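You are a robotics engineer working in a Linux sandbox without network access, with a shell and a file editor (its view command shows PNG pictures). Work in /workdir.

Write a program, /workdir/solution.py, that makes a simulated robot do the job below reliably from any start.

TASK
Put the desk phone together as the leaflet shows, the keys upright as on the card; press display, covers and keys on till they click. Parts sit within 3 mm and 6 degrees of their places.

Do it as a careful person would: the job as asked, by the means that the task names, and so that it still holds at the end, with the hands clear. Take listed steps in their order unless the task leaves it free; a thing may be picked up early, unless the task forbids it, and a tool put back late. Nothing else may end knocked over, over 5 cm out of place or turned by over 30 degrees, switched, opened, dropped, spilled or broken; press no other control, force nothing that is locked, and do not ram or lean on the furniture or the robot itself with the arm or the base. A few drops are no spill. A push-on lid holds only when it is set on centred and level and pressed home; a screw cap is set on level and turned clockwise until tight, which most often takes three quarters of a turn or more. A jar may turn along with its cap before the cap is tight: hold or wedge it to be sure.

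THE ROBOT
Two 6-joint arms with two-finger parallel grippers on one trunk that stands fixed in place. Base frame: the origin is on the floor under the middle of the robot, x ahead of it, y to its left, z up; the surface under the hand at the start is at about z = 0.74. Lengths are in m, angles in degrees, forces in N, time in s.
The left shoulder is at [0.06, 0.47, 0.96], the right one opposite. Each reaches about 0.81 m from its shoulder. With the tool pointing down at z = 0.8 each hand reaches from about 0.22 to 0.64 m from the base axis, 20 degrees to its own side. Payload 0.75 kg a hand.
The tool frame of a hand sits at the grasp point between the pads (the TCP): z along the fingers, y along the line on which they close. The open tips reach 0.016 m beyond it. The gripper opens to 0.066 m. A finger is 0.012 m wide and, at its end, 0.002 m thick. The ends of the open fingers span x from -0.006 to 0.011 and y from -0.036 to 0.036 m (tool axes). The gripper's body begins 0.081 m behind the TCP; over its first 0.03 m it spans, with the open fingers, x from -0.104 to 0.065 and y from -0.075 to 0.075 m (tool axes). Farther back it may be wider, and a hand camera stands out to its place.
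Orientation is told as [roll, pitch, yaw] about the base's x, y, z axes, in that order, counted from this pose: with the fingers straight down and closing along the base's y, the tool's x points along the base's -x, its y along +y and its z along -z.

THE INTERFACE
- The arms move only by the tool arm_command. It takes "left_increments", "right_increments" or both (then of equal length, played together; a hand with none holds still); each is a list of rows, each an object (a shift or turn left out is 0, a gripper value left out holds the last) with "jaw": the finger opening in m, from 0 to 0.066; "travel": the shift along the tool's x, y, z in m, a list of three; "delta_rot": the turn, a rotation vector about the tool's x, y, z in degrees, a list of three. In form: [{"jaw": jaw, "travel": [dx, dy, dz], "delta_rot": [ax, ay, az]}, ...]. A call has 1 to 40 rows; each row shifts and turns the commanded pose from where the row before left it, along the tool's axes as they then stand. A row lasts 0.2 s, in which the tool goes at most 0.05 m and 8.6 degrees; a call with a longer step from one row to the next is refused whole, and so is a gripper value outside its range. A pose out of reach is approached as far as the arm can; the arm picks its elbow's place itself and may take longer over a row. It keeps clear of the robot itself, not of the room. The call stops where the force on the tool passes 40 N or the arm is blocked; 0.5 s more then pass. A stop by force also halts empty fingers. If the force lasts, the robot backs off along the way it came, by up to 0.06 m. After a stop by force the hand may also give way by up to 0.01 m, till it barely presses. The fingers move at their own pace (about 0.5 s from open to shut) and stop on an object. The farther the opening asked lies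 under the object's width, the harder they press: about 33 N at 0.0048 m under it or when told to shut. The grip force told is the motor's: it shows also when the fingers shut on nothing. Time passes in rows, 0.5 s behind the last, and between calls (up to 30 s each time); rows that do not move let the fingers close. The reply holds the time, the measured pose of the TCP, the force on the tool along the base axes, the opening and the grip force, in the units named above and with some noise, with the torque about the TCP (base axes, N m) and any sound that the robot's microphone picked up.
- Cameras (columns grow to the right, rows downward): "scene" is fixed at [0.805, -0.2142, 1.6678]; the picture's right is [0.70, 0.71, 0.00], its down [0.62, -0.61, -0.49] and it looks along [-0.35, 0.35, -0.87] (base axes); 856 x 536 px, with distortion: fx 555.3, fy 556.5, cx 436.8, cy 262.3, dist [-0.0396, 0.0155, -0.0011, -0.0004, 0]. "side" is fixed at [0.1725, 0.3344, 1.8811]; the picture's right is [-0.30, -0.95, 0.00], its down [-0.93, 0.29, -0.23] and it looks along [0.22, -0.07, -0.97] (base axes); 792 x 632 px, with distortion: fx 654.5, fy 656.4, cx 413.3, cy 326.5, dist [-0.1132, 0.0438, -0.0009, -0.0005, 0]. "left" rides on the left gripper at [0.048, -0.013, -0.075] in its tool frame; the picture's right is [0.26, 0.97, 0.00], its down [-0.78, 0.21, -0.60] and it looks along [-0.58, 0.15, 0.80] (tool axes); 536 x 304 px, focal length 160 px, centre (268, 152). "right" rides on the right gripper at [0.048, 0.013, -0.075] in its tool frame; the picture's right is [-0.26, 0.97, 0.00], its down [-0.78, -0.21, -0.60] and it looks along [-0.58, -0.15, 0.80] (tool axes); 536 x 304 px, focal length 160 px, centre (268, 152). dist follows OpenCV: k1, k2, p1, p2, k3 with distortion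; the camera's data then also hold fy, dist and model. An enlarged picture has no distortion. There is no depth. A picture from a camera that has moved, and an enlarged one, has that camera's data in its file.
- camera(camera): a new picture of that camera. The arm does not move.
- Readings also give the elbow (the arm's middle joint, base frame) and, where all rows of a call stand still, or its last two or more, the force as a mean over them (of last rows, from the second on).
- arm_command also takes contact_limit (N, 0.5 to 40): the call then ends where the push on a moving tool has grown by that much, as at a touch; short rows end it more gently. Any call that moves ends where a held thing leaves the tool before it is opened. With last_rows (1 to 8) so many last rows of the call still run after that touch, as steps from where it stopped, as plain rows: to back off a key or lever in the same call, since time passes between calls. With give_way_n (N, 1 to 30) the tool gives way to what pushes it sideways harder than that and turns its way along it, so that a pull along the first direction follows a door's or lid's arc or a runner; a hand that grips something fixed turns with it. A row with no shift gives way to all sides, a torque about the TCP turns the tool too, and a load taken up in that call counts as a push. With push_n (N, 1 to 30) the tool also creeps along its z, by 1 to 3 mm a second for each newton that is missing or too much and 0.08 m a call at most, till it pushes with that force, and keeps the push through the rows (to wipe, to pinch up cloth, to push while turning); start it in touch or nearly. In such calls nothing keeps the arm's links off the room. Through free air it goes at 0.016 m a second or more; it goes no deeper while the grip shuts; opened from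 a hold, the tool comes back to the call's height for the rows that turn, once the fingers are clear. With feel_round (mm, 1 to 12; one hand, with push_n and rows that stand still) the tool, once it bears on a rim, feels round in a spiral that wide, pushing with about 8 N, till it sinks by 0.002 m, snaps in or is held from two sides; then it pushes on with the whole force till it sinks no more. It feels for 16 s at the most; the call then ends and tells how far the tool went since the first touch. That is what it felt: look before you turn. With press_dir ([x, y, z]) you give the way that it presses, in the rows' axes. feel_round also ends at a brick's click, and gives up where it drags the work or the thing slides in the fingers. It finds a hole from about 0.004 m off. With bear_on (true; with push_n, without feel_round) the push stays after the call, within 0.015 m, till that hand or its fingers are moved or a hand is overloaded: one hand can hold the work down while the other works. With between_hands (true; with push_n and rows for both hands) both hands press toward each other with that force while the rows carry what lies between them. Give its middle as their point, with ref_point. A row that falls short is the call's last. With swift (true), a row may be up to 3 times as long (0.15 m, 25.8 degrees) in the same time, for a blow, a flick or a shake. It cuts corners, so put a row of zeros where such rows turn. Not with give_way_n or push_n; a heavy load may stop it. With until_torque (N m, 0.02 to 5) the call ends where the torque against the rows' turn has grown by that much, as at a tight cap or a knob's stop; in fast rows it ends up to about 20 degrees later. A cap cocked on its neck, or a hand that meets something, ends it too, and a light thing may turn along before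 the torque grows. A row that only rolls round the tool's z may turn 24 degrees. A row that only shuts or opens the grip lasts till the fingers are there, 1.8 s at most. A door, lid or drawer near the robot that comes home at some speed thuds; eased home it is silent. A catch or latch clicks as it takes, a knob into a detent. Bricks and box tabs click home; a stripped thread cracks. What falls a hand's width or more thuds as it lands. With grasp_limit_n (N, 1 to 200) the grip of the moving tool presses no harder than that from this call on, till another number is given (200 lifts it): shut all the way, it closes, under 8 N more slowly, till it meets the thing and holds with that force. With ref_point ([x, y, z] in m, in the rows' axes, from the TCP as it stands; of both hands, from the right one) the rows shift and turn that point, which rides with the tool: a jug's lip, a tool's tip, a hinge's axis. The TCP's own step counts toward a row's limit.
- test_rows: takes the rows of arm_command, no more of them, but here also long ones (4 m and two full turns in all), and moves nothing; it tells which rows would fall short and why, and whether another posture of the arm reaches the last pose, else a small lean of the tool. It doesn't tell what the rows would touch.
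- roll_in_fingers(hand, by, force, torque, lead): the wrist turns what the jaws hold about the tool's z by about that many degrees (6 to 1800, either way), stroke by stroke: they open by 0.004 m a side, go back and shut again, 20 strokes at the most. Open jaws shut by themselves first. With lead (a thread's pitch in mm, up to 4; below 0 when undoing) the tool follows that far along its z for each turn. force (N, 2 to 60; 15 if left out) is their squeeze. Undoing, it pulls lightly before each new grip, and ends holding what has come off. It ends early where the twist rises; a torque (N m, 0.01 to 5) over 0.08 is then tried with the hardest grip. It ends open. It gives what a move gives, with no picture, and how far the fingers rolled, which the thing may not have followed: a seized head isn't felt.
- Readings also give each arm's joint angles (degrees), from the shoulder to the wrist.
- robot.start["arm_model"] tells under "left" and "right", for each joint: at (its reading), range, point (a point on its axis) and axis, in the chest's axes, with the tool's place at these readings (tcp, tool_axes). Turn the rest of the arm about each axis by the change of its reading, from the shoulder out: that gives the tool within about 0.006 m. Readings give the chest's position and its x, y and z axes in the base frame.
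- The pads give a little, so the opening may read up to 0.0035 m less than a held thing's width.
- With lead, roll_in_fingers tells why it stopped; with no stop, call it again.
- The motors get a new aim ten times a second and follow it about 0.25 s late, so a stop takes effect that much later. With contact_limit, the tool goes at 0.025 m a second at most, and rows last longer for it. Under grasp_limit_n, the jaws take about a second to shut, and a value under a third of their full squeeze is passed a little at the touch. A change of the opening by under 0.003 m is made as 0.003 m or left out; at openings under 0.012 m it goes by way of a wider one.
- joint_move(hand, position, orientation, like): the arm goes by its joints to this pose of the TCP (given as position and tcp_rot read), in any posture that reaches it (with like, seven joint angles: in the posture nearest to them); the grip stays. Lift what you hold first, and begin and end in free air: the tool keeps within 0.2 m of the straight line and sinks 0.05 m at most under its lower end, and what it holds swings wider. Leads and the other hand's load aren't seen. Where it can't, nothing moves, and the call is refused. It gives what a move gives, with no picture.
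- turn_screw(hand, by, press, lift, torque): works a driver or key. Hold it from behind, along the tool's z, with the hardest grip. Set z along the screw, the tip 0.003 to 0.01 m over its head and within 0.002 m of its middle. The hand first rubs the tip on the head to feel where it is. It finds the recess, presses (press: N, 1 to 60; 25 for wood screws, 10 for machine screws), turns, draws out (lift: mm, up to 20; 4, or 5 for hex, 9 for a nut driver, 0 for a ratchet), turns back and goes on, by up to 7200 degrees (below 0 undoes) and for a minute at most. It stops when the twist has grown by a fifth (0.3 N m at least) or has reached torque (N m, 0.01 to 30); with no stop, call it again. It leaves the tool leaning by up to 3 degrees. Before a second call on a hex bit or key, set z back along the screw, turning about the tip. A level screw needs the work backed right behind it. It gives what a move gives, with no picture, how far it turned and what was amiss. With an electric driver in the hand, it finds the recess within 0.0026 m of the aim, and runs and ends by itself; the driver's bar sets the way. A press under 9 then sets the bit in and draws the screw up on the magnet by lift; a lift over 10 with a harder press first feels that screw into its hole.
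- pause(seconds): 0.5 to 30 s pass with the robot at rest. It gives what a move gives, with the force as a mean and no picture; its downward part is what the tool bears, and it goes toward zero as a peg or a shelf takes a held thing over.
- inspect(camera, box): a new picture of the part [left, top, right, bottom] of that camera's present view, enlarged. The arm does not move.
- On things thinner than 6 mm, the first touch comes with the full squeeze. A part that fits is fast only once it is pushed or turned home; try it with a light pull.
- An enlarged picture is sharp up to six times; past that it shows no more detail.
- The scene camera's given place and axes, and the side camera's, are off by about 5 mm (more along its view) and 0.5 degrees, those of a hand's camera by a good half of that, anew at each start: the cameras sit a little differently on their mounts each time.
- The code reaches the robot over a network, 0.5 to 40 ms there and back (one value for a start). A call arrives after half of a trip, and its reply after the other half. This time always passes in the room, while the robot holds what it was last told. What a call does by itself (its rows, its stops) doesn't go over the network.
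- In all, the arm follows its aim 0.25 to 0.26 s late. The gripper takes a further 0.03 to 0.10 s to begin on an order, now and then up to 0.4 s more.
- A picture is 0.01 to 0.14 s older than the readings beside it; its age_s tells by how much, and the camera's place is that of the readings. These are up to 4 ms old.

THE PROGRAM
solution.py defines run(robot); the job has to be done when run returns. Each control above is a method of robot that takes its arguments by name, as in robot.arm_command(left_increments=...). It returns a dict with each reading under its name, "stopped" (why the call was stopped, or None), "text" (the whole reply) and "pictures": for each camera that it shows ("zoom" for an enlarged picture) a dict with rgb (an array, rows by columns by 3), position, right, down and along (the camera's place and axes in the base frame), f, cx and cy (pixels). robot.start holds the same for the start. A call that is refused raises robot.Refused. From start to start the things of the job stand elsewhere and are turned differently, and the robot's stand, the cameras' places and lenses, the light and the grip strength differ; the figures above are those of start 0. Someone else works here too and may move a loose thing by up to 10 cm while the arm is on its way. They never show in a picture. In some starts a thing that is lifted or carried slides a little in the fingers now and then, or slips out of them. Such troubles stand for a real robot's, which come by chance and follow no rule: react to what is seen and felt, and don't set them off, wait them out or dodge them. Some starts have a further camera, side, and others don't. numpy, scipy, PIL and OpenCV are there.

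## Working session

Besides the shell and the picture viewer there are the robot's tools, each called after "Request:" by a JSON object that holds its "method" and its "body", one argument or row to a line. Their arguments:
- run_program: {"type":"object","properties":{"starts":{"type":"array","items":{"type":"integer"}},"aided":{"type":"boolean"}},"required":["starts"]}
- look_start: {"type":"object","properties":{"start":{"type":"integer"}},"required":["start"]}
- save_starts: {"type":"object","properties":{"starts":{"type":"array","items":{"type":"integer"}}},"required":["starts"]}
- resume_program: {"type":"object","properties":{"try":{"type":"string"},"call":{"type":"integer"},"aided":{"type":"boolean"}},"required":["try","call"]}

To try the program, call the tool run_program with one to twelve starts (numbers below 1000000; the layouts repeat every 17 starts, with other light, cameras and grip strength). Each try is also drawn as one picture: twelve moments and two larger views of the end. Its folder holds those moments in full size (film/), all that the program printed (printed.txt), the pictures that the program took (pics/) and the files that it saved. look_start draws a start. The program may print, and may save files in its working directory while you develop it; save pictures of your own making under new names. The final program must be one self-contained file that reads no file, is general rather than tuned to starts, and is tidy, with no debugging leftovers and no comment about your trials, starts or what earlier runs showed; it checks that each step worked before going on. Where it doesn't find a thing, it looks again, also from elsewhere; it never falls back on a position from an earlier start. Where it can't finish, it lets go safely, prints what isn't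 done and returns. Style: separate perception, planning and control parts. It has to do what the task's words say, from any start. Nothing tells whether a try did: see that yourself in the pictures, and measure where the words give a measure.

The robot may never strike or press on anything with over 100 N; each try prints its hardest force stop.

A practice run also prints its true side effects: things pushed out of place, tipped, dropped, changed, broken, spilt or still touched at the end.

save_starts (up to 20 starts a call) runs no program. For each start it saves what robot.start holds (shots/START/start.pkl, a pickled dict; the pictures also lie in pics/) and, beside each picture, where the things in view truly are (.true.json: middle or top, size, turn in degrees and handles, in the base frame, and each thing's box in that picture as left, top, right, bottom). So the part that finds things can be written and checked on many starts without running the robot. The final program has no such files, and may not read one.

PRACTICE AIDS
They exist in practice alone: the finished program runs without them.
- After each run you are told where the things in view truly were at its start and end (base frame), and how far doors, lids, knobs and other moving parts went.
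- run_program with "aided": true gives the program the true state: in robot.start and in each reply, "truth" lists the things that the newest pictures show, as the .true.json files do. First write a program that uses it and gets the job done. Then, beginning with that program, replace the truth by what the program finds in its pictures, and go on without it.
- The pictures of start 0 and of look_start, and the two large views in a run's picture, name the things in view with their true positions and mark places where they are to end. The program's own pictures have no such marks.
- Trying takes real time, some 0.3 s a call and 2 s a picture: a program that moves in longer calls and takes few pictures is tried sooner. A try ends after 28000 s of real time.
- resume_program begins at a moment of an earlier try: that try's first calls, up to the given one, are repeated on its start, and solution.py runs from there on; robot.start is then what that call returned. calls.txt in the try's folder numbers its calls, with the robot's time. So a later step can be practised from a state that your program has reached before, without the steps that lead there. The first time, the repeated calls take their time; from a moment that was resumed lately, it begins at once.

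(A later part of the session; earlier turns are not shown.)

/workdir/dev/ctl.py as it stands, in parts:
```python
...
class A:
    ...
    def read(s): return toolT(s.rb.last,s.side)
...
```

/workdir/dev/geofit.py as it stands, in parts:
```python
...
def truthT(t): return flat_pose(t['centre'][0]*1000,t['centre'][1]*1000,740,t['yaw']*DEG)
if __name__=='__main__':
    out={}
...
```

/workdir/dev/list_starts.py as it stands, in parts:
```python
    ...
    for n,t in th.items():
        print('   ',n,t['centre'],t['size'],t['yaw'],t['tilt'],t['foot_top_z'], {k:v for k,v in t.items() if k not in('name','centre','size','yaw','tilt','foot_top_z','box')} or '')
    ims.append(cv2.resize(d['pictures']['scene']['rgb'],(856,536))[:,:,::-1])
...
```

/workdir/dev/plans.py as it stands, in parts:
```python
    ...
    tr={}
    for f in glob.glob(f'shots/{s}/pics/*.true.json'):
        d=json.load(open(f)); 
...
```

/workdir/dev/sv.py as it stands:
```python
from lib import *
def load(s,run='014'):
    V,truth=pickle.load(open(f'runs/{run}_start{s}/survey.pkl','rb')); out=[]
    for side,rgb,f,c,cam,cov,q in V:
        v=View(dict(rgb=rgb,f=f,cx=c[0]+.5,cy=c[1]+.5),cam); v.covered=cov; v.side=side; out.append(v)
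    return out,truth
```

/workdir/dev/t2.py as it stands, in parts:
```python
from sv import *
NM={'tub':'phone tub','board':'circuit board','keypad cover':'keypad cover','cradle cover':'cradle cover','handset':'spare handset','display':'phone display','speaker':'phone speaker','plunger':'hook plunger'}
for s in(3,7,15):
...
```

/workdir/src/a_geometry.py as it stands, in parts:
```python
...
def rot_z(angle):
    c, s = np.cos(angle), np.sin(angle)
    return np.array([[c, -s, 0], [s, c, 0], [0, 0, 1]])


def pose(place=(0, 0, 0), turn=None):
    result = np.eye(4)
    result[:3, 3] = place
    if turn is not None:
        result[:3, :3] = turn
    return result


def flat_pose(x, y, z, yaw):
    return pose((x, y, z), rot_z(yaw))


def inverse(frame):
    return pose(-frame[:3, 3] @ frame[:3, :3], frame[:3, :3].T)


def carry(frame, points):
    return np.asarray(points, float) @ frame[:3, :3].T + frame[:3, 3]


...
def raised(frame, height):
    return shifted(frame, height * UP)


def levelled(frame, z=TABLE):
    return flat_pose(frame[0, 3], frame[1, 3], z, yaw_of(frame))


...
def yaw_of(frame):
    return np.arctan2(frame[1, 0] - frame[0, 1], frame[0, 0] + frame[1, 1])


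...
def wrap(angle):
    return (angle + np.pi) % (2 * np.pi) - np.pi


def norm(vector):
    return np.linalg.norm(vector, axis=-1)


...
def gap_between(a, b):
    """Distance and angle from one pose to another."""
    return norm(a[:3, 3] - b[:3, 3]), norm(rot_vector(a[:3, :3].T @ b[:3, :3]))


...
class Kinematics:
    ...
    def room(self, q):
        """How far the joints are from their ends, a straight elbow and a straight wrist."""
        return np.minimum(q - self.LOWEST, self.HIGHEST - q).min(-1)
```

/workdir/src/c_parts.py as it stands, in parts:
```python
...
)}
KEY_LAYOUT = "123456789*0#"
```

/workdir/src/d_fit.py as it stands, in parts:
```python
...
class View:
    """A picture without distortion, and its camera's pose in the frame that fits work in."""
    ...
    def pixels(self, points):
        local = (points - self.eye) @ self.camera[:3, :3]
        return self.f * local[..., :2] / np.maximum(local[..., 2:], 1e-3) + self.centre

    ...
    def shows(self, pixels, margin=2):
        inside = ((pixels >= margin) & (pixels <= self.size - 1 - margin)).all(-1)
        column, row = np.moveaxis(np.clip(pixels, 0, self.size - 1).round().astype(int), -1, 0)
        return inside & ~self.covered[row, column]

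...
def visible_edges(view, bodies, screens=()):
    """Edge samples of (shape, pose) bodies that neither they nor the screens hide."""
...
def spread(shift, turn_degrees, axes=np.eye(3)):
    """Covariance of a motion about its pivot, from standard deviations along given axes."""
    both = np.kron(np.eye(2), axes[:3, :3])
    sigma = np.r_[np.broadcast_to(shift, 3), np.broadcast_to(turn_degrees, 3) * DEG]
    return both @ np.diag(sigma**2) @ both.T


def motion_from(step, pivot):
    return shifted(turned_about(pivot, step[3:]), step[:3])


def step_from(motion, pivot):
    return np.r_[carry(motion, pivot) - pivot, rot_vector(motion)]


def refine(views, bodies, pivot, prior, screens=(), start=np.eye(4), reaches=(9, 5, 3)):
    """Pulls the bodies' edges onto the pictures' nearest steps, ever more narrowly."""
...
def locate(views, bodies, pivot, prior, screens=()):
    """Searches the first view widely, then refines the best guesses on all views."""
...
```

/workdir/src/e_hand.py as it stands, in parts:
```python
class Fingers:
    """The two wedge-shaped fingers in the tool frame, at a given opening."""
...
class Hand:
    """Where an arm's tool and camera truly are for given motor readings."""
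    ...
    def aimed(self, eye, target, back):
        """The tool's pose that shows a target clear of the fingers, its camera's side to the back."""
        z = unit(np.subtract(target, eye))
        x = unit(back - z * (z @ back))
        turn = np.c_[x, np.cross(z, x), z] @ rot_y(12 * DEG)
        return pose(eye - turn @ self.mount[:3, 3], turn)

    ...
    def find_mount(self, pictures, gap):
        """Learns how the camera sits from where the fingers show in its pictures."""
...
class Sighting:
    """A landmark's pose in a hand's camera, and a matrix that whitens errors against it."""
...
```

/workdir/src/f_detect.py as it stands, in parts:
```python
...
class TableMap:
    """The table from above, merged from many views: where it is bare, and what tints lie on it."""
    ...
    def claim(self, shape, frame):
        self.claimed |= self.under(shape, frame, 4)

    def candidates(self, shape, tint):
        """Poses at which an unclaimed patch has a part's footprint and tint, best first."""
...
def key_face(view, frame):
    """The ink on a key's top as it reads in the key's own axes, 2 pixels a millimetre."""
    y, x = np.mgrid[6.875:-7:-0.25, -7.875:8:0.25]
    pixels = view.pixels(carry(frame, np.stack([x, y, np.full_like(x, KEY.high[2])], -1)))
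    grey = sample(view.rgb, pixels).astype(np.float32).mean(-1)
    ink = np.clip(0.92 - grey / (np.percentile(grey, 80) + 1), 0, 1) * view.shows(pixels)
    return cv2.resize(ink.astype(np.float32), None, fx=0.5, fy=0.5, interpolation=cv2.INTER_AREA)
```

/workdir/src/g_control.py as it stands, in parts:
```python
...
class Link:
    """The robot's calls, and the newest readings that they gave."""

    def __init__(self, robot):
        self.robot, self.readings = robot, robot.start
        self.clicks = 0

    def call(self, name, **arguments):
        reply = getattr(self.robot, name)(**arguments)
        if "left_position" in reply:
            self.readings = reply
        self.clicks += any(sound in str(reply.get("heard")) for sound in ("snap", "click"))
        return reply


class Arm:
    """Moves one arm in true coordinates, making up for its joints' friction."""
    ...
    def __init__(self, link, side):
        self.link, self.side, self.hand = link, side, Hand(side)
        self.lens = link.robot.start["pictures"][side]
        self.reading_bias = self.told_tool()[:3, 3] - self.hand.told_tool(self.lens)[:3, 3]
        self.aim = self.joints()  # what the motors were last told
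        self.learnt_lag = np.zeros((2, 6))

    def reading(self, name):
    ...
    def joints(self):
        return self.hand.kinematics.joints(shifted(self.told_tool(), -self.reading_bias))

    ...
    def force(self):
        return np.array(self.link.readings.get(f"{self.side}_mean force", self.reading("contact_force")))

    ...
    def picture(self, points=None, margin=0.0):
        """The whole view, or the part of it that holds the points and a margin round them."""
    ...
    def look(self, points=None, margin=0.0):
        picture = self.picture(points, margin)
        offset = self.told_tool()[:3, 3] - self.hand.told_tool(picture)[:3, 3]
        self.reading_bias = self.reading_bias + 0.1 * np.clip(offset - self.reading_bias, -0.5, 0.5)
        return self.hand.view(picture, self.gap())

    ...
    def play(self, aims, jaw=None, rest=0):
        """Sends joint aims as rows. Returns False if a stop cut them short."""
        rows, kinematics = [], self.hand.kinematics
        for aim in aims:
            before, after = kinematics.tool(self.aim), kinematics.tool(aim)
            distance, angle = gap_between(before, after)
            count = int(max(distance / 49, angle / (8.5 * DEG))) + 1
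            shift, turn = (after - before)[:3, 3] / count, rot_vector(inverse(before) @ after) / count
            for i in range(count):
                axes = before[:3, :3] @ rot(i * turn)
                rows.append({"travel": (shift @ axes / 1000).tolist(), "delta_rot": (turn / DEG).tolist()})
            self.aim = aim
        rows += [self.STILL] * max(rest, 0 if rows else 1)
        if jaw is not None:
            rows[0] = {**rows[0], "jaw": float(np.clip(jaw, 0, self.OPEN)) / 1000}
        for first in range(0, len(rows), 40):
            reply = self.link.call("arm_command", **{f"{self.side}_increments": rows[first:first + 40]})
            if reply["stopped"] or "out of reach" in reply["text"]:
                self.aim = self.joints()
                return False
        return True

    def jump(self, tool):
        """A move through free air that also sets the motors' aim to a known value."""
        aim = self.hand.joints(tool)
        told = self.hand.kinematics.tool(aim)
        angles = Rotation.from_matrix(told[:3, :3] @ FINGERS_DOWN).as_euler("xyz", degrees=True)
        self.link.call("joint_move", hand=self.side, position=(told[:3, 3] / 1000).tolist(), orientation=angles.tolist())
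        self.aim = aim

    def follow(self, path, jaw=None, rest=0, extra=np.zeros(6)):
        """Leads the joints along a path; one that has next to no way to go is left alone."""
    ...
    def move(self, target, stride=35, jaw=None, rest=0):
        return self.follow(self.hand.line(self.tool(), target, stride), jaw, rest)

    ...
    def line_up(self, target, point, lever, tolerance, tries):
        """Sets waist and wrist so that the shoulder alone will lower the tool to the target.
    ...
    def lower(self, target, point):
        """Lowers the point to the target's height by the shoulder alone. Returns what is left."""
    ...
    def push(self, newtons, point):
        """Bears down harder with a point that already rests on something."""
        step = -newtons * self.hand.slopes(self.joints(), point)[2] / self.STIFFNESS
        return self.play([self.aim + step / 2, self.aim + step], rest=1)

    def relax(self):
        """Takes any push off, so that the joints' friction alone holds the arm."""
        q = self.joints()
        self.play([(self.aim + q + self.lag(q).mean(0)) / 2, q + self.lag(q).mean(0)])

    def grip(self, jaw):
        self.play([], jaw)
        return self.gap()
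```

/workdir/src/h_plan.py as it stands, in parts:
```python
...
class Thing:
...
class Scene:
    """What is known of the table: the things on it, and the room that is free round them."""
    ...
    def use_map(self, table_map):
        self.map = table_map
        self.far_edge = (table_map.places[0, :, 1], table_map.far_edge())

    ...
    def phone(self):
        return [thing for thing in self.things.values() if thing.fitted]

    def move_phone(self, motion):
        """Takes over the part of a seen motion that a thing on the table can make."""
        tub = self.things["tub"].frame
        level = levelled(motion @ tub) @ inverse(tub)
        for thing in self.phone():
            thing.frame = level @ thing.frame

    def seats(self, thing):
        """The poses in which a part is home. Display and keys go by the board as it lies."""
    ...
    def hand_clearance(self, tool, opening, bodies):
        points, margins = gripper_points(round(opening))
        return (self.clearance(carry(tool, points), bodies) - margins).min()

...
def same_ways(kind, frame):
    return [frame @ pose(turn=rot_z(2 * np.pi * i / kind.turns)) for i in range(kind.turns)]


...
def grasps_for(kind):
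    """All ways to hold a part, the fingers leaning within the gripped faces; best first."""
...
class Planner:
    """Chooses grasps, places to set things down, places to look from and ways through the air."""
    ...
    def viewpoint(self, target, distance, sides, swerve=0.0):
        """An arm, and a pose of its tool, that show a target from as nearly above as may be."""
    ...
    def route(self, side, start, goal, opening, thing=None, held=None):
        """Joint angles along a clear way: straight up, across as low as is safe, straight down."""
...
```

```bash
cd /workdir; cat > src/i_crew.py <<'E'


# ======================================================================================
# The job
# ======================================================================================

class Trouble(Exception):
    """A step did not work out; the table has to be looked over before another try."""


class Crew:
    """Both arms and what they know. One works at a time, while the other waits aside."""

    PARKS = {"left": pose((255, 650, 1000), FINGERS_DOWN), "right": pose((255, -400, 1000), FINGERS_DOWN)}

    def __init__(self, robot):
        self.link, self.scene = Link(robot), Scene()
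        self.arms = {side: Arm(self.link, side) for side in ("left", "right")}
        self.planner = Planner(self.scene, {side: arm.hand for side, arm in self.arms.items()})
        self.working = None

    def start(self):
        for side in ("right", "left"):
            self.arms[side].jump(self.PARKS[side])

    def use(self, side):
        if self.working not in (None, side):
            self.park()
        self.working = side
        return self.arms[side]

    def park(self):
        if self.working:
            self.travel(self.arms[self.working], self.PARKS[self.working], Arm.OPEN)
        self.working = None

    def travel(self, arm, goal, jaw=None, thing=None, held=None, rest=0):
        if arm.astray:
            arm.move(raised(arm.tool(), 40))
            arm.jump(raised(arm.tool(), 10))
        opening = max(arm.gap(), jaw or 0)
        if not arm.follow(self.planner.route(arm.side, arm.tool(), goal, opening, thing, held), jaw, rest):
            raise Trouble("the arm was stopped on its way")

    def look_at(self, shape, frame, margin, swerve=0.0):
        """Brings the nearer hand over a part and takes a picture of it."""
        middle = carry(frame, shape.middle)
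        sides = sorted(self.arms, key=lambda side: norm(self.arms[side].hand.kinematics.shoulder - middle)
                       - 120 * (side == self.working))
        side, tool = self.planner.viewpoint(middle, 150 + 0.8 * norm(shape.high[:2]), sides, swerve)
        if side is None:
            return None
        arm = self.use(side)
        self.travel(arm, tool, Arm.OPEN, rest=1)
        return arm.look(carry(frame, shape.corners), margin)


class Surveyor:
    """Calibrates the hands and finds the parts."""

    SWEEPS = {"left": (680, 430, 180), "right": (-70, -320)}
    # Places of the camera, and the ways that its side of the hand faces.
    EYES_OVER_BOARD = (((-40, 0, 230), (-1, 0, 0)), ((0, 30, 160), (-0.3, 1, 0)), ((0, -30, 160), (-0.3, -1, 0)))
    EYES = {"left": (((460, 330, 1020), (-1, 0, 0)), ((300, 280, 960), (-0.5, 0, 1)), ((400, 650, 1020), (-1, 0.5, 0))),
            "right": (((330, -60, 1080), (0, 0, 1)), ((420, 30, 1020), (0, 0, 1)), ((520, -150, 1060), (0, 0, 1)),
                      ((300, -250, 1100), (0.5, 0, 1)), ((330, 60, 950), (-0.5, 0, 1)))}
    ENOUGH = 0.58  # support from which on a fit is believed

    def __init__(self, crew):
        self.crew, self.scene = crew, crew.scene

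    def view_from(self, side, eye, target, back, points=None, margin=0.0):
        hand = self.crew.arms[side].hand
        tool = hand.aimed(np.array(eye, float), target, np.array(back, float))
        if hand.room(tool) < 4 * DEG or self.scene.hand_clearance(tool, Arm.OPEN, ()) < -12:
            return None
        arm = self.crew.use(side)
        self.crew.travel(arm, tool, Arm.OPEN, rest=1)
        return arm.look(points, margin)

    # ---- calibration ----

    def calibrate(self):
        for arm in self.crew.arms.values():
            fingers = Fingers(arm.gap()).points
            tips = carry(arm.tool(), fingers[fingers[:, 2] > -7])
            any(arm.hand.find_mount([arm.picture(), arm.picture(tips, 6)], arm.gap()) for _ in range(3))
        for _ in range(3):
            for arm in self.crew.arms.values():
                arm.hand.errors = np.zeros(9)
            board = self.find_board()
            if board is not None and self.calibrate_on(board):
                return True
        return False

    def find_board(self):
        for x, y in ((380, 420), (380, 180), (380, 650), (540, 420), (540, 180), (360, 0)):
            view = self.view_from("left", (min(x - 40, 450), max(y, 130), 1060), (x, y, TABLE), (-1, 0.27, 0))
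            for guess in TableMap([view]).candidates(BOARD, KINDS["board"].tint)[:2] if view else ():
                fits = [(locate([view], [(BOARD, start)], view.tool[:3, 3], spread(7, 3.5)), start)
                        for start in (guess @ pose(turn=rot_z(turn * np.pi / 2)) for turn in range(4))]
                fit, start = max(fits, key=lambda pair: pair[0].support)
                note("board", x, y, [round(f.support, 2) for f, _ in fits])  #D
                if fit.support > 0.45:
                    return levelled(fit.motion @ start)
        return None

    def calibrate_on(self, board):
        """Views the board from many sides. The last view tells whether it has lain still."""
        over = [(board[:3, 3] + offset, back) for offset, back in self.EYES_OVER_BOARD]
        stations = [("left", *eye) for eye in (*over, *self.EYES["left"])]
        stations += [("right", *eye) for eye in self.EYES["right"]] + stations[:1]
        sightings = []
        for number, (side, eye, back) in enumerate(stations):
            hand = self.crew.arms[side].hand
            first = all(sighting.hand is not hand for sighting in sightings)
            view = self.view_from(side, eye, board[:3, 3], back, carry(board, BOARD.corners), 60 if first else 25)
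            if view is None:
                continue
            prior = spread(7, 3.5) if first else spread(5, 1.5)
            found = locate([view], [(BOARD, board)], view.tool[:3, 3], prior).motion @ board
            fit = refine([view], [(BOARD, found)], found[:3, 3], spread(10, 3), reaches=(4, 3, 3))
            found = fit.motion @ found
            note("cal", side, round(fit.support, 2), off(found, board), quiet=True)  #D
            if number == len(stations) - 1 and (fit.support < self.ENOUGH or gap_between(found, board)[0] > 3):
                return False
            if fit.support >= self.ENOUGH:
                sightings.append(Sighting.of(hand, view, found, fit.information))
                board = calibrate(sightings, board)
        note("errors", [(a.hand.errors[:6] / DEG, a.hand.errors[6:]) for a in self.crew.arms.values()], len(sightings))  #D
        return all(sum(s.hand is arm.hand for s in sightings) >= 3 for arm in self.crew.arms.values())

    # ---- finding parts ----

    def sweep(self):
        views = []
        for side in sorted(self.SWEEPS, key=lambda side: side != self.crew.working):
            for row, y in enumerate(self.SWEEPS[side]):
                for x in (260, 390, 520, 650)[::-1 if row % 2 else 1]:
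                    eye = (np.clip(x - 40, 260, 418 + 0.1 * x), y if x < 500 or y != -70 else -170, 1040)
                    views.append(self.view_from(side, eye, (x, y, TABLE), (-1, 0.27 if side == "left" else -0.27, 0)))
        return TableMap([view for view in views if view])

    def examine(self, kind, guess, swerve=0.0):
        """A close look at a guess. Returns the support, the pose and the view."""
        shape, small = kind.shape, norm(kind.shape.high[:2]) < 20
        view = self.crew.look_at(shape, guess, 14, swerve)
        if view is None:
            return 0, guess, None
        turns = (0, 45, 90, 135) if small else (0, 180) if kind.turns == 1 else (0,)
        prior = spread((5, 5, 1.5), (0.4, 0.4, 15 if small else 3))
        starts = [guess @ pose(turn=rot_z(turn * DEG)) for turn in turns]
        fits = [(locate([view], [(shape, start)], carry(start, shape.middle), prior), start) for start in starts]
        fit, start = max(fits, key=lambda pair: pair[0].support)
        shown("examine " + kind.name, view, [(shape, fit.motion @ start)], [round(f.support, 2) for f, _ in fits], fit.motion @ start, kind)  #D
        return fit.support, fit.motion @ start, view

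    def survey(self):
        table_map = self.sweep()
        guesses = []
        for kind in KINDS.values():
            for guess in table_map.candidates(kind.shape, kind.tint)[:12 if kind.name == "key" else 1]:
                table_map.claim(kind.shape, guess)
                guesses.append((kind, guess))
        self.scene.use_map(table_map)
        faces = []
        for i, (kind, guess) in enumerate(sorted(guesses, key=lambda pair: pair[1][1, 3])):
            support, frame, view = self.examine(kind, guess)
            name = kind.name
            if kind.name == "key":
                name = "key " + KEY_LAYOUT[len(faces)]
                faces.append((key_face(view, frame), frame))
            self.scene.things[name] = Thing(kind, levelled(frame), name, kind.name == "tub")
        pickle.dump(faces, open("faces.pkl", "wb"))
E
cat > src/j_work.py <<'E'


class Fitter:
    """Takes parts up, sets them down and fits them, checking each step by eye."""

    SQUEEZE = 6.0

    def __init__(self, crew):
        self.crew, self.scene, self.planner = crew, crew.scene, crew.planner
        self.carried = None  # the thing in the working hand
        self.held = None  # its pose in the tool's frame
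        self.width = 0.0

    @property
    def arm(self):
        return self.crew.arms[self.crew.working]

    def install(self, thing):
        for _ in range(5):
            plan = self.planner.plan(thing)
            if plan.side is None:
                raise Trouble(f"no way to take the {thing.name}")
            note("PLAN", thing.name, plan.side, "home" if plan.home else plan.end[:2, 3], "cost %.1f" % plan.cost, describe(plan))  #D
            self.crew.use(plan.side)
            if not self.pick(thing, plan):
                continue
            if plan.home:
                return self.insert(thing, plan)
            self.set_down(thing, plan)
        raise Trouble(f"the {thing.name} did not get to its place")

    # ---- seeing ----

    def see_lying(self, thing, frame, doubt):
        shape = thing.kind.shape
        view = self.arm.look(carry(frame, shape.corners), 3 * doubt + 2)
        prior = spread((doubt, doubt, 1.3), (0.4, 0.4, min(doubt, 100 / norm(shape.high[:2]))))
        fit = locate([view], [(shape, frame)], carry(frame, shape.middle), prior, self.scene.bodies(thing))
        shown("lying " + thing.name, view, [(shape, fit.motion @ frame)], round(fit.support, 2), off(fit.motion @ frame, frame))  #D
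        if fit.support < Surveyor.ENOUGH - 0.08:
            raise Trouble(f"the {thing.name} is not where it was")
        return fit.motion @ frame

    def see_held(self, views, doubt):
        """Finds how the carried part sits in the fingers, in which it may have slid."""
        self.check_grip()
        shape, tool = self.carried.kind.shape, views[0].tool
        prior = spread((doubt, 0.5, doubt), (0.8, 2 * doubt, 0.8), tool)
        fit = locate(views, [(shape, tool @ self.held)], carry(tool, Fingers.TIP), prior)
        shown("held " + self.carried.name, views[-1], [(shape, fit.motion @ tool @ self.held)], round(fit.support, 2), off(inverse(tool) @ fit.motion @ tool @ self.held, self.held))  #D
        if fit.support > 0.4:
            self.held = inverse(tool) @ fit.motion @ tool @ self.held

    def see_phone(self, views, pivot, doubt, screens=()):
        """The motion from where the phone was thought to be to where it shows."""
        bodies = [thing.body for thing in self.scene.phone()]
        fit = locate(views, bodies, pivot, spread((doubt, doubt, 1.2), (0.4, 0.4, doubt / 3)), screens)
        shown("phone", views[-1], [(s, fit.motion @ f) for s, f in bodies], round(fit.support, 2), int(fit.samples), step_text(fit.motion, pivot), screens=screens)  #D
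        if fit.support < 0.35:
            raise Trouble("the phone is not where it was")
        self.scene.move_phone(fit.motion)
        return fit.motion

    def see_both(self, home, doubt):
        """Sees the carried part and the phone together. Returns the seat as it shows."""
        shape, seat = self.carried.kind.shape, self.scene.things["tub"].frame @ home
        points = np.vstack([carry(frame, shape.corners) for frame in (seat, self.arm.tool() @ self.held)])
        views = [self.arm.look(points, 22)]
        if views[0].f > 2.5 * self.arm.lens["f"] and doubt > 2:
            views.insert(0, self.arm.look(points, 80))
        self.see_held(views[-1:], doubt)
        return self.see_phone(views, seat[:3, 3], doubt, [(shape, views[0].tool @ self.held)]) @ seat

    # ---- handling ----

    def check_grip(self):
        if self.arm.gap() < self.width - 4.2:
            name, self.carried = self.carried.name, None
            raise Trouble(f"the {name} has slipped out")

    def pick(self, thing, plan):
        """Takes a part up. Returns False if it lies so differently that a new plan is due."""
        arm, grasp = self.arm, plan.grasp
        over = thing.kind.shape.high[2] - carry(grasp.tool, Fingers.TIP)[2]
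        opening = self.planner.opening(thing, grasp, plan.start, 3)
        self.crew.travel(arm, raised(plan.start @ grasp.tool, max(over + 28, 42)), Arm.OPEN)
        frame = self.see_lying(thing, plan.start, 4)
        thing.frame = levelled(frame)
        if gap_between(frame, plan.start)[0] > 8:
            return False
        arm.move(raised(frame @ grasp.tool, over + 7), 15, opening)
        frame = self.see_lying(thing, frame, 1.5)
        target = frame @ grasp.tool
        arm.move(raised(target, 3.5), 8)
        miss = arm.line_up(target, Fingers.TIP, 30, 0.9, 3)
        left = arm.lower(target, Fingers.TIP)
        if left > 1:
            left = arm.lower(target, Fingers.TIP)
        error = step_from(inverse(arm.tool()) @ target, Fingers.TIP)
        gap = arm.grip(grasp.width - self.SQUEEZE)
        note("grip", thing.name, "open", opening, "miss %.1f left %.1f" % (miss, left), error[:3], error[3:] / DEG, "gap %.1f" % gap)  #D
        if not grasp.width - 4 < gap < grasp.width + 2:
            self.let_go(opening)
            raise Trouble(f"the {thing.name} was not gripped")
        self.carried, self.width = thing, grasp.width
        self.held = motion_from(error * (1, 0, 1, 0, 1, 0), Fingers.TIP) @ inverse(grasp.tool)
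        arm.move(raised(arm.tool(), 22), 12)
        self.check_grip()
        return True

    def let_go(self, opening):
        self.arm.relax()
        self.arm.grip(opening)
        self.carried = None
        self.arm.move(raised(self.arm.tool(), 35), 15)

    def carry_to(self, frame):
        self.crew.travel(self.arm, frame @ inverse(self.held), None, self.carried, self.held)
        self.check_grip()

    def set_down(self, thing, plan):
        arm = self.arm
        self.carry_to(raised(plan.end, 20))
        self.see_held([arm.look(carry(arm.tool() @ self.held, thing.kind.shape.corners), 12)], 3)
        point = self.held[:3, 3]
        arm.move(raised(plan.end, 3) @ inverse(self.held), 10)
        left = arm.lower(raised(plan.end, -2) @ inverse(self.held), point)
        thing.frame = levelled(arm.tool() @ self.held)
        note("set down", "left %.1f" % left, off(arm.tool() @ self.held, plan.end))  #D
        self.let_go(self.planner.opening(thing, plan.grasp, thing.frame, 3))

    def insert(self, thing, plan):
        arm, kind = self.arm, thing.kind
        home = inverse(self.scene.things["tub"].frame) @ plan.end
        lever = max(norm(kind.shape.high[:2]) * 0.7, 25)
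        for attempt in range(4):
            self.carry_to(raised(self.scene.things["tub"].frame @ home, kind.entry + 16))
            seat = self.see_both(home, 3)
            arm.move(raised(seat, kind.entry + 3 + lever / 50) @ inverse(self.held), 8)
            seat = self.see_both(home, 1.2)
            target, point = seat @ inverse(self.held), self.held[:3, 3]
            miss = arm.line_up(raised(target, kind.entry), point, lever, 0.45, 6)
            note("lined up %.2f" % miss, off(arm.tool() @ self.held, seat))  #D
            left = arm.lower(raised(target, kind.entry - 3), point)
            note("entered, left %.1f" % left, off(arm.tool() @ self.held, seat))  #D
            height = (arm.tool() @ self.held - seat)[2, 3]
            while height > 0.5:
                before = height
                arm.move(raised(target, max(height - 5, -2)), 5)
                height = (arm.tool() @ self.held - seat)[2, 3]
                note("  down", off(arm.tool() @ self.held, seat))  #D
                if before - height < 1.5:
                    break
            seat = self.see_both(home, 1.2)
            highest = (carry(arm.tool() @ self.held, kind.shape.corners) - carry(seat, kind.shape.corners))[:, 2].max()
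            note("seen", off(arm.tool() @ self.held, seat), "highest %.1f" % highest, truly(thing))  #D
            if highest < 4:
                break
        clicked = kind.clicks and self.press(point)
        note("pressed", clicked, off(arm.tool() @ self.held, seat))  #D
        thing.frame = self.scene.things["tub"].frame @ home
        self.let_go(self.planner.opening(thing, plan.grasp, thing.frame, 1.5))
        self.check_seat(thing, home)

    def press(self, point):
        clicks = self.crew.link.clicks
        for _ in range(7):
            if not self.arm.push(5, point) or self.crew.link.clicks > clicks:
                break
        note("pushes", _ + 1, self.arm.force())  #D
        return self.crew.link.clicks > clicks

    def check_seat(self, thing, home):
        arm, shape = self.arm, thing.kind.shape
        arm.move(raised(arm.tool(), 25 + 0.5 * norm(shape.high[:2])), jaw=Arm.OPEN, rest=1)
        view, seat = arm.look(thing.corners, 35), thing.frame
        seat = self.see_phone([view], seat[:3, 3], 3, [thing.body]) @ seat
        others = [other.body for other in self.scene.phone()]
        fit = locate([view], [(shape, seat)], carry(seat, shape.middle), spread((1.5, 1.5, 2), (1.5, 1.5, 1.5)), others)
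        shown("SEAT " + thing.name, view, [(shape, fit.motion @ seat)], round(fit.support, 2), off(fit.motion @ seat, seat), truly(thing), screens=others)  #D
        local = inverse(seat) @ fit.motion @ seat
        thing.frame, thing.fitted = self.scene.things["tub"].frame @ home @ levelled(local, 0), True
E
python3 - <<'E'
p='/workdir/src/g_control.py'; s=open(p).read()
s=s.replace("        self.learnt_lag = np.zeros((2, 6))\n","        self.astray = True  # after a stop, the aim is known only roughly\n        self.learnt_lag = np.zeros((2, 6))\n")
s=s.replace("                self.aim = self.joints()\n                return False","                self.aim, self.astray = self.joints(), True\n                return False")
s=s.replace("orientation=angles.tolist())\n        self.aim = aim","orientation=angles.tolist())\n        self.aim, self.astray = aim, False")
open(p,'w').write(s)
E
cat > dev/lib.py <<'E'
import os; os.environ["OMP_NUM_THREADS"]="1"; os.environ["OPENBLAS_NUM_THREADS"]="1"
import sys,pickle,glob,time
for _f in sorted(glob.glob('/workdir/src/*.py')): exec(compile(open(_f).read(),_f,'exec'))
exec(compile(open('/workdir/dev/debug.py').read(),'/workdir/dev/debug.py','exec'))
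E
cat > dev/debug.py <<'E'
import os,sys,pickle,glob,time
cv2.setNumThreads(1)
np.set_printoptions(precision=1,suppress=True,linewidth=220)
NM={'tub':'phone tub','board':'circuit board','keypad cover':'keypad cover','cradle cover':'cradle cover','handset':'spare handset','display':'phone display','speaker':'phone speaker','plunger':'hook plunger'}
NM.update({'key '+a:b+' keycap' for a,b in zip('123456789*0#','one two three four five six seven eight nine star zero pound'.split())})
SH={NM[k]:v.shape for k,v in KINDS.items() if k!='key'}
def truthT(t): return flat_pose(t['centre'][0]*1000,t['centre'][1]*1000,740,t['yaw']*DEG)
def down(x,y,z,yaw=0): return pose((x,y,z),rot_z(yaw*DEG)@FINGERS_DOWN)
def draw(view,bodies,screens=(),k=1):
    im=(255*(view.rgb[:,:,::-1]/255.)**.7).astype(np.uint8).copy()
    im[view.covered]=im[view.covered]//2+np.uint8([60,0,0])
    if k!=1: im=cv2.resize(im,None,fx=k,fy=k,interpolation=cv2.INTER_CUBIC)
    P,A,W,*_=visible_edges(view,bodies,screens) if bodies else ([],[],[])
    if len(P):
        for (u,v),w in zip((view.pixels(P)+.5)*k-.5,W): cv2.circle(im,(int(u*8),int(v*8)),6,(0,0,255) if w>.6 else (0,255,255),-1,cv2.LINE_AA,3)
    return im
def grid(ims,n,w,h):
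    o=[]
    for im in ims:
        k=min(w/im.shape[1],h/im.shape[0]); im=cv2.resize(im,None,fx=k,fy=k,interpolation=cv2.INTER_AREA); z=np.zeros((h,w,3),np.uint8); z[:im.shape[0],:im.shape[1]]=im[:h,:w]; o.append(z)
    while len(o)%n: o.append(np.zeros_like(o[0]))
    return np.vstack([np.hstack(o[i:i+n]) for i in range(0,len(o),n)])
class Rec:
    now=None
    def __init__(s,robot): s.r=robot; s.start=robot.start; s.Refused=robot.Refused; s.n=0; s.t=0; s.truth={t['name']:t for t in robot.start.get('truth',[])}; Rec.now=s; s.log=open('log.txt','w',buffering=1); s.calls=open('calls.pkl','wb')
    def __getattr__(s,n):
        def f(**k):
            try: out=getattr(s.r,n)(**k)
            except s.Refused as e: note('!! REFUSED',n,str(e)[:300]); raise
            s.n+=1; s.t=out.get('time_s',s.t); pickle.dump((s.n,n,k,{a:b for a,b in out.items() if a not in('pictures','truth')}),s.calls); s.calls.flush()
            s.truth.update({t['name']:t for t in out.get('truth',[])})
            for l in out['text'].split('\n'):
                if any(w in l.lower() for w in('sound','heard','click','thud','stopped','out of reach')): note('  !',l[:170])
            return out
        return f
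def note(*a,quiet=False):
    r=Rec.now; s=' '.join(str(x) for x in a).replace('np.float64','').replace('array','')
    if r: r.log.write(f'{r.n} {s}\n')
    else: print(s)
def st(v): return '[%.1f %.1f %.1f|%.1f %.1f %.1f]'%(*v[:3],*(v[3:]/DEG))
def off(T,goal): return st(step_from(inverse(goal)@T,np.zeros(3)))
def step_text(m,p): return st(step_from(m,p))
def describe(plan):
    z=plan.grasp.tool[:3,:3]; return 'w%g lean %.0f at %s yaw %.0f'%(plan.grasp.width,np.arcsin(z[2,0])/DEG,plan.start[:2,3].round(),yaw_of((plan.start@plan.grasp.tool)[:3,:3]@FINGERS_DOWN)/DEG)
def truly(thing):
    tr=Rec.now.truth; a,b=tr.get(NM[thing.name]),tr.get('phone tub')
    if not a or not b: return ''
    p=carry(inverse(truthT(b)),np.array(a['centre'])*1000)
    return 'TRUE %s yaw %.0f tilt %s z %s'%(p[:2],wrap((a['yaw']-b['yaw'])*DEG)/DEG,a.get('tilt'),np.array(a['foot_top_z'])*1000-740)
def shown(what,view,bodies,*more,screens=()):
    more=list(more)
    if more and isinstance(more[-1],Kind):
        kind=more.pop(); T=more.pop(); tr=[t for n,t in Rec.now.truth.items() if n==NM.get(kind.name) or (kind.name=='key' and 'keycap' in n)]
        t=min(tr,key=lambda t:norm((truthT(t)-T)[:2,3]),default=None); more.append(T[:3,3].round())
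        if t and norm((truthT(t)-T)[:2,3])<25: more+=[t['name'],'d',(T-truthT(t))[:3,3],'yaw %.0f'%(wrap(yaw_of(T)-t['yaw']*DEG)/DEG)]
    note(what,*more); os.makedirs('dbg',exist_ok=True); n=Rec.now.n; name='dbg/%04d_%s'%(n,what.split()[0])
    cv2.imwrite(name+'.jpg',draw(view,bodies,screens),[1,85])
    shapes={id(k.shape):k.name for k in KINDS.values()}
    pickle.dump(dict(png=cv2.imencode('.jpg',view.rgb,[1,97])[1],f=view.f,centre=view.centre,camera=view.camera,tool=view.tool,covered=np.packbits(view.covered),bodies=[(shapes[id(s)],f) for s,f in bodies],screens=[(shapes[id(s)],f) for s,f in screens]),open(name+'.pkl','wb'))
def load_shown(path):
    d=pickle.load(open(path,'rb')); rgb=cv2.imdecode(d['png'],1); v=View(dict(rgb=rgb,f=d['f'],cx=d['centre'][0]+.5,cy=d['centre'][1]+.5),d['camera']); v.tool=d['tool']
    v.covered=np.unpackbits(d['covered'])[:v.covered.size].reshape(v.covered.shape)>0
    return v,[(KINDS[n].shape,f) for n,f in d['bodies']],[(KINDS[n].shape,f) for n,f in d['screens']]
def checkpoint(name,crew):
    r=Rec.now; sc=crew.scene
    arms={s:{k:(v if k!='hand' else (v.mount,v.errors)) for k,v in a.__dict__.items() if k!='link'} for s,a in crew.arms.items()}
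    os.makedirs('ck',exist_ok=True)
    pickle.dump(dict(arms=arms,truth=r.truth,n=r.n,working=crew.working,things=[(t.kind.name,t.frame,t.name,t.fitted) for t in sc.things.values()],map=sc.map and sc.map.__dict__,far=sc.far_edge,
        readings={k:v for k,v in crew.link.readings.items() if k not in('pictures',)}),open('ck/'+name.replace(' ','_').replace('*','s').replace('#','p')+'.ck','wb')); note('== checkpoint',name)
def restore(robot,path):
    d=pickle.load(open(path,'rb')); r=Rec(robot); r.truth=d['truth']; r.n=d['n']
    r.start={**d['readings'],'pictures':{s:a['lens'] for s,a in d['arms'].items()}}; crew=Crew(r)
    for s,a in d['arms'].items():
        arm=crew.arms[s]; arm.hand.mount,arm.hand.errors=a.pop('hand'); arm.__dict__.update(a)
    crew.working=d['working']; sc=crew.scene; sc.far_edge=d['far']
    if d['map']: sc.map=TableMap.__new__(TableMap); sc.map.__dict__.update(d['map'])
    for k,f,n,fit in d['things']: sc.things[n]=Thing(KINDS[k],f,n,fit)
    return crew
E
cat > solution.py <<'E'
import sys; sys.path.insert(0,'/workdir/dev')
from lib import *
def run(robot):
    crew=Crew(Rec(robot)); crew.start(); sv=Surveyor(crew); ok=sv.calibrate(); note('calibrated',ok); checkpoint('cal',crew)
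    sv.survey(); checkpoint('survey',crew); f=Fitter(crew)
    try:
        for n in('board','speaker','plunger','display','cradle cover','keypad cover','handset'):
            f.install(crew.scene.things[n]); checkpoint(n,crew)
    except Trouble as e: note('TROUBLE',e); print(e)
E
cat > dev/t3.py <<'E'
from sv import *
import json
for s in range(17):
    tr={}
    for f in glob.glob(f'shots/{s}/pics/*.true.json'):
        for t in json.load(open(f))['things']: tr[t['name']]=t
    sc=Scene(); sc.far_edge=([-400,-50,-40,900],[630,630,720,720])
    for n,m in NM.items():
        if m in tr: sc.things[n]=Thing(KINDS[n if n in KINDS else 'key'],truthT(tr[m]),n,n=='tub')
    m=TableMap([]); x,y=m.places[...,0],m.places[...,1]; m.taken[:]=(x<230)|(x>np.interp(y,*sc.far_edge))|(y<-420)|(y>800); sc.map=m
    P=Planner(sc,{k:Hand(k) for k in('left','right')}); out=[]; t0=time.time()
    for n in ['board','speaker','plunger','display','cradle cover','keypad cover']+['key '+k for k in KEY_LAYOUT]+['handset']:
        if n not in sc.things:
            if n.startswith('key '): t=sc.things[n]=Thing(KINDS['key'],np.eye(4),n,True); t.frame=sc.seats(t)[0]
            else: out.append(n+' missing')
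            continue
        t=sc.things[n]; txt=n.replace('key ','').replace(' cover','')[:4]+':'
        for i in range(3):
            p=P.plan(t)
            if p.side is None: txt+='NONE'; t.frame=sc.seats(t)[0]; break
            txt+='%s%.0f/%.0f'%(p.side[0],np.arcsin(p.grasp.tool[2,0])/DEG,p.cost); t.frame=p.end
            if p.home: break
            txt+='>'
        t.fitted=True; out.append(txt)
    print(s,'%.0fs'%(time.time()-t0),' '.join(out),flush=True)
E
timeout 570 python3 dev/t3.py
```

```text
0 8s boar:l0/8 spea:l-10/6 plun:l-20/10 disp:l0/6 crad:l0/5 keyp:l0/6 1:r10/16>l0/7 3:l28/13 5:l20/10 7:l10/7 8:l28/9 *:l20/9 0:l-10/8 #:l20/10 hand:r10/14>l10/5
1 8s boar:l0/7 spea:l-10/8 plun:l10/6 disp:l0/5 crad:l0/5 keyp:l0/7 1:l10/7 3:l10/6 5:l-10/7 7:l10/7 8:l28/12 *:l10/7 0:l10/8 #:r10/17>l0/7 hand:r-10/13>l0/4
2 9s boar:l0/10 spea:l-10/6 plun:r-44/24>l0/6 disp:l-20/9 crad:l0/5 keyp:l0/13 1:l-36/17 3:l-20/9 5:l10/8 7:r-28/20>l0/6 8:r0/15>l10/7 *:l-10/7 0:l28/13 #:l-10/9 hand:NONE
3 9s boar:l0/7 spea:l0/6 plun:l-20/8 disp:l-20/10 crad:l0/5 keyp:l0/17>l0/6 1:l-10/8 3:l-28/11 5:r-10/16>l10/7 7:l-10/7 8:l28/14 *:l10/6 0:l0/6 #:r-36/25>l-10/7 hand:r10/13>l10/5
4 6s boar:l10/8 spea:l10/7 plun:l10/6 disp:l0/5 crad:l10/5 keyp:l0/7 1:l-20/9 3:l10/7 5:l-10/7 7:l-20/9 8:l-36/13 *:l0/6 0:l10/8 #:l-10/7 hand:NONE
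5 9s boar:l0/7 spea:l-10/6 plun:l10/6 disp:l0/5 crad:l0/5 keyp:l0/6 1:l-20/9 3:l-44/25>l0/6 5:l0/6 7:l28/15 8:l0/6 *:l10/6 0:l20/11 #:l20/8 hand:r0/12>l10/4
6 8s boar:l10/8 spea:l-10/6 plun:l10/5 disp:r10/15>l0/6 crad:l0/5 keyp:l0/8 1:NONE 3:r0/15>l-10/7 5:l20/9 7:r20/18>l0/6 8:l28/11 *:l0/6 0:r-20/17>l0/6 #:l10/9 hand:l-36/11
7 5s boar:NONE spea:l-28/12 plun:l-20/8 disp:l-36/17 crad:l10/6 keyp:l-36/19 1:l10/8 3:r28/15 5:NONE 7:l10/7 8:r28/12 *:r28/12 0:NONE #:l10/8 hand:r0/14>l-20/6
8 7s boar:l0/9 spea:l-10/6 plun:NONE disp:l-20/9 crad:l0/5 keyp:l10/7 1:NONE 3:l-36/27>l10/7 5:r20/19>l0/7 7:l10/8 8:l10/7 *:l0/7 0:l0/6 #:l-20/11 hand:r10/12>l-10/4
9 7s boar:l0/8 spea:l10/7 plun:l10/6 disp:r10/15>l0/7 crad:l10/7 keyp:l0/6 1:r10/16>l-10/7 3:l0/7 5:l10/8 7:l28/13 8:l10/9 *:r10/16>l0/7 0:l-10/8 #:l10/7 hand:NONE
10 8s boar:l10/13 spea:l0/6 plun:l10/6 disp:l20/11 crad:l10/5 keyp:l0/19>l20/9 1:r10/16>l10/7 3:r10/19>l10/8 5:r28/12 7:r10/16>l0/7 8:l10/7 *:NONE 0:r20/11 #:r10/10 hand:NONE
11 9s boar:l10/9 spea:l0/6 plun:l20/8 disp:l-20/9 crad:l0/5 keyp:l-10/14 1:l-20/14 3:r-10/17>l-10/8 5:r-44/28>l-10/7 7:l-10/6 8:r10/17>l-10/7 *:r20/18>l0/6 0:r-10/17>l0/7 #:l-20/14 hand:r10/12>l10/4
12 7s boar:l10/8 spea:l10/8 plun:l10/6 disp:l0/5 crad:l10/6 keyp:l-28/19>l0/6 1:l10/10 3:NONE 5:l-28/24>l-10/7 7:l10/7 8:r0/16>l10/7 *:r20/19>l10/8 0:l10/10 #:l-20/12 hand:r0/13>l10/5
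13 4s boar:l0/7 spea:l-10/6 plun:l-10/7 disp:l-20/8 crad:l0/4 keyp:l10/13 1:l20/11 3:l20/11 5:l0/6 7:l0/6 8:l0/7 *:l0/6 0:l20/11 #:l28/12 hand:r20/14>l0/3
14 8s boar:l0/7 spea:l-10/7 plun:l0/6 disp:l0/6 crad:l0/6 keyp:l-10/7 1:l10/7 3:l20/12 5:l0/6 7:l28/11 8:l-10/7 *:l-20/10 0:l-20/10 #:r10/16>l0/7 hand:r-10/13>l0/4
15 11s boar:l0/7 spea:l-28/11 plun:r0/27>l-44/19 disp:l-28/11 crad:NONE keyp:l0/15 1:l-20/12 3:r0/16>l10/8 5:r10/17>l10/8 7:l-36/17 8:r-10/16>l10/8 *:r-20/19>l-10/8 0:r10/16>l10/7 #:r-28/21>l0/7 hand:NONE
16 5s boar:l0/7 spea:l-10/6 plun:l10/6 disp:l0/6 crad:l0/4 keyp:l10/11 1:l0/7 3:l-10/7 5:l20/9 7:l10/7 8:l0/6 *:l-36/19 0:l-36/19 #:l0/6 hand:r-10/13>l0/4
```

```bash
cd /workdir; cat > dev/t4.py <<'E'
from sv import *
import json
def scene(s):
    tr={}
    for f in glob.glob(f'shots/{s}/pics/*.true.json'):
        for t in json.load(open(f))['things']: tr[t['name']]=t
    sc=Scene(); sc.far_edge=([-400,-50,-40,900],[760,760,760,760])
    for n,m in NM.items():
        if m in tr: sc.things[n]=Thing(KINDS[n if n in KINDS else 'key'],truthT(tr[m]),n,n=='tub')
    return sc
if __name__=='__main__':
  for s,n in((2,'handset'),(4,'handset'),(9,'handset'),(10,'handset'),(15,'handset'),(6,'key 1'),(7,'key 5'),(7,'key 0'),(8,'key 1'),(8,'plunger'),(10,'key *'),(12,'key 3'),(7,'board'),(15,'cradle cover')):
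    sc=scene(s); t=sc.things[n]; H={k:Hand(k) for k in('left','right')}; out=[]
    for what,fr in(('pick',same_ways(t.kind,t.frame)),('seat',sc.seats(t) if n[:3]!='key' else [])):
        for side,h in H.items():
            if not fr: continue
            span=lambda T:norm(T[:3,3]-199.7*T[:3,2]-h.kinematics.shoulder)
            b=min(((span(f@g.tool),np.arcsin(g.tool[2,0])/DEG,f@g.tool) for f in fr for g in grasps_for(t.kind)),key=lambda x:x[0])
            d=fr[0][:2,3]-h.kinematics.shoulder[:2]
            out.append('%s %s dist %.0f span %.0f room %.0f rel %.0f|'%(what,side[0],norm(d),b[0],h.room(b[2])/DEG,wrap(2*(yaw_of(fr[0])-np.arctan2(d[1],d[0])))/2/DEG))
    print(s,n,t.frame[:2,3],*out)
E
python3 dev/t4.py
```

```text
2 handset [ 627. -194.] pick l dist 873 span 857 room -4 rel 12| pick r dist 631 span 509 room 16 rel -64| seat l dist 493 span 374 room 15 rel -62| seat r dist 841 span 774 room -3 rel 33|
4 handset [571.   3.] pick l dist 692 span 616 room -5 rel 38| pick r dist 696 span 602 room -6 rel -47| seat l dist 353 span 299 room 33 rel 34| seat r dist 811 span 684 room -3 rel -66|
9 handset [606.  47.] pick l dist 691 span 643 room -5 rel 26| pick r dist 752 span 642 room -5 rel -55| seat l dist 433 span 311 room 15 rel -64| seat r dist 848 span 793 room -3 rel 27|
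10 handset [ 363. -288.] pick l dist 816 span 679 room -5 rel 79| pick r dist 353 span 333 room 35 rel -20| seat l dist 512 span 403 room 20 rel -56| seat r dist 742 span 685 room -3 rel 29|
15 handset [ 453. -297.] pick l dist 862 span 821 room -5 rel 22| pick r dist 429 span 310 room 5 rel -65| seat l dist 668 span 592 room 2 rel 38| seat r dist 885 span 812 room -3 rel -35|
6 key 1 [627. -17.] pick l dist 747 span 646 room -6 rel -40| pick r dist 726 span 606 room -7 rel 60|
7 key 5 [679. 114.] pick l dist 714 span 572 room 5 rel -1| pick r dist 851 span 715 room -6 rel -74|
7 key 0 [ 669. -222.] pick l dist 922 span 801 room -5 rel -60| pick r dist 658 span 559 room 8 rel 49|
8 key 1 [638.  60.] pick l dist 709 span 576 room 4 rel 71| pick r dist 784 span 643 room -6 rel -7|
8 plunger [682.  80.] pick l dist 734 span 599 room -4 rel 75| pick r dist 830 span 689 room -5 rel 2| seat l dist 513 span 391 room 14 rel -64| seat r dist 853 span 738 room -5 rel 33|
10 key * [630. -74.] pick l dist 788 span 668 room -6 rel 30| pick r dist 694 span 595 room -3 rel -49|
12 key 3 [ 647. -127.] pick l dist 837 span 700 room -6 rel 75| pick r dist 680 span 538 room 3 rel -0|
7 board [415. 282.] pick l dist 402 span 319 room 18 rel -62| pick r dist 832 span 657 room -7 rel 25| seat l dist 616 span 548 room 11 rel -44| seat r dist 665 span 530 room 15 rel 42|
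15 cradle cover [417. 595.] pick l dist 378 span 243 room -36 rel 81| pick r dist 1123 span 1063 room -4 rel 29| seat l dist 668 span 591 room 1 rel 38| seat r dist 885 span 811 room -4 rel -35|
```

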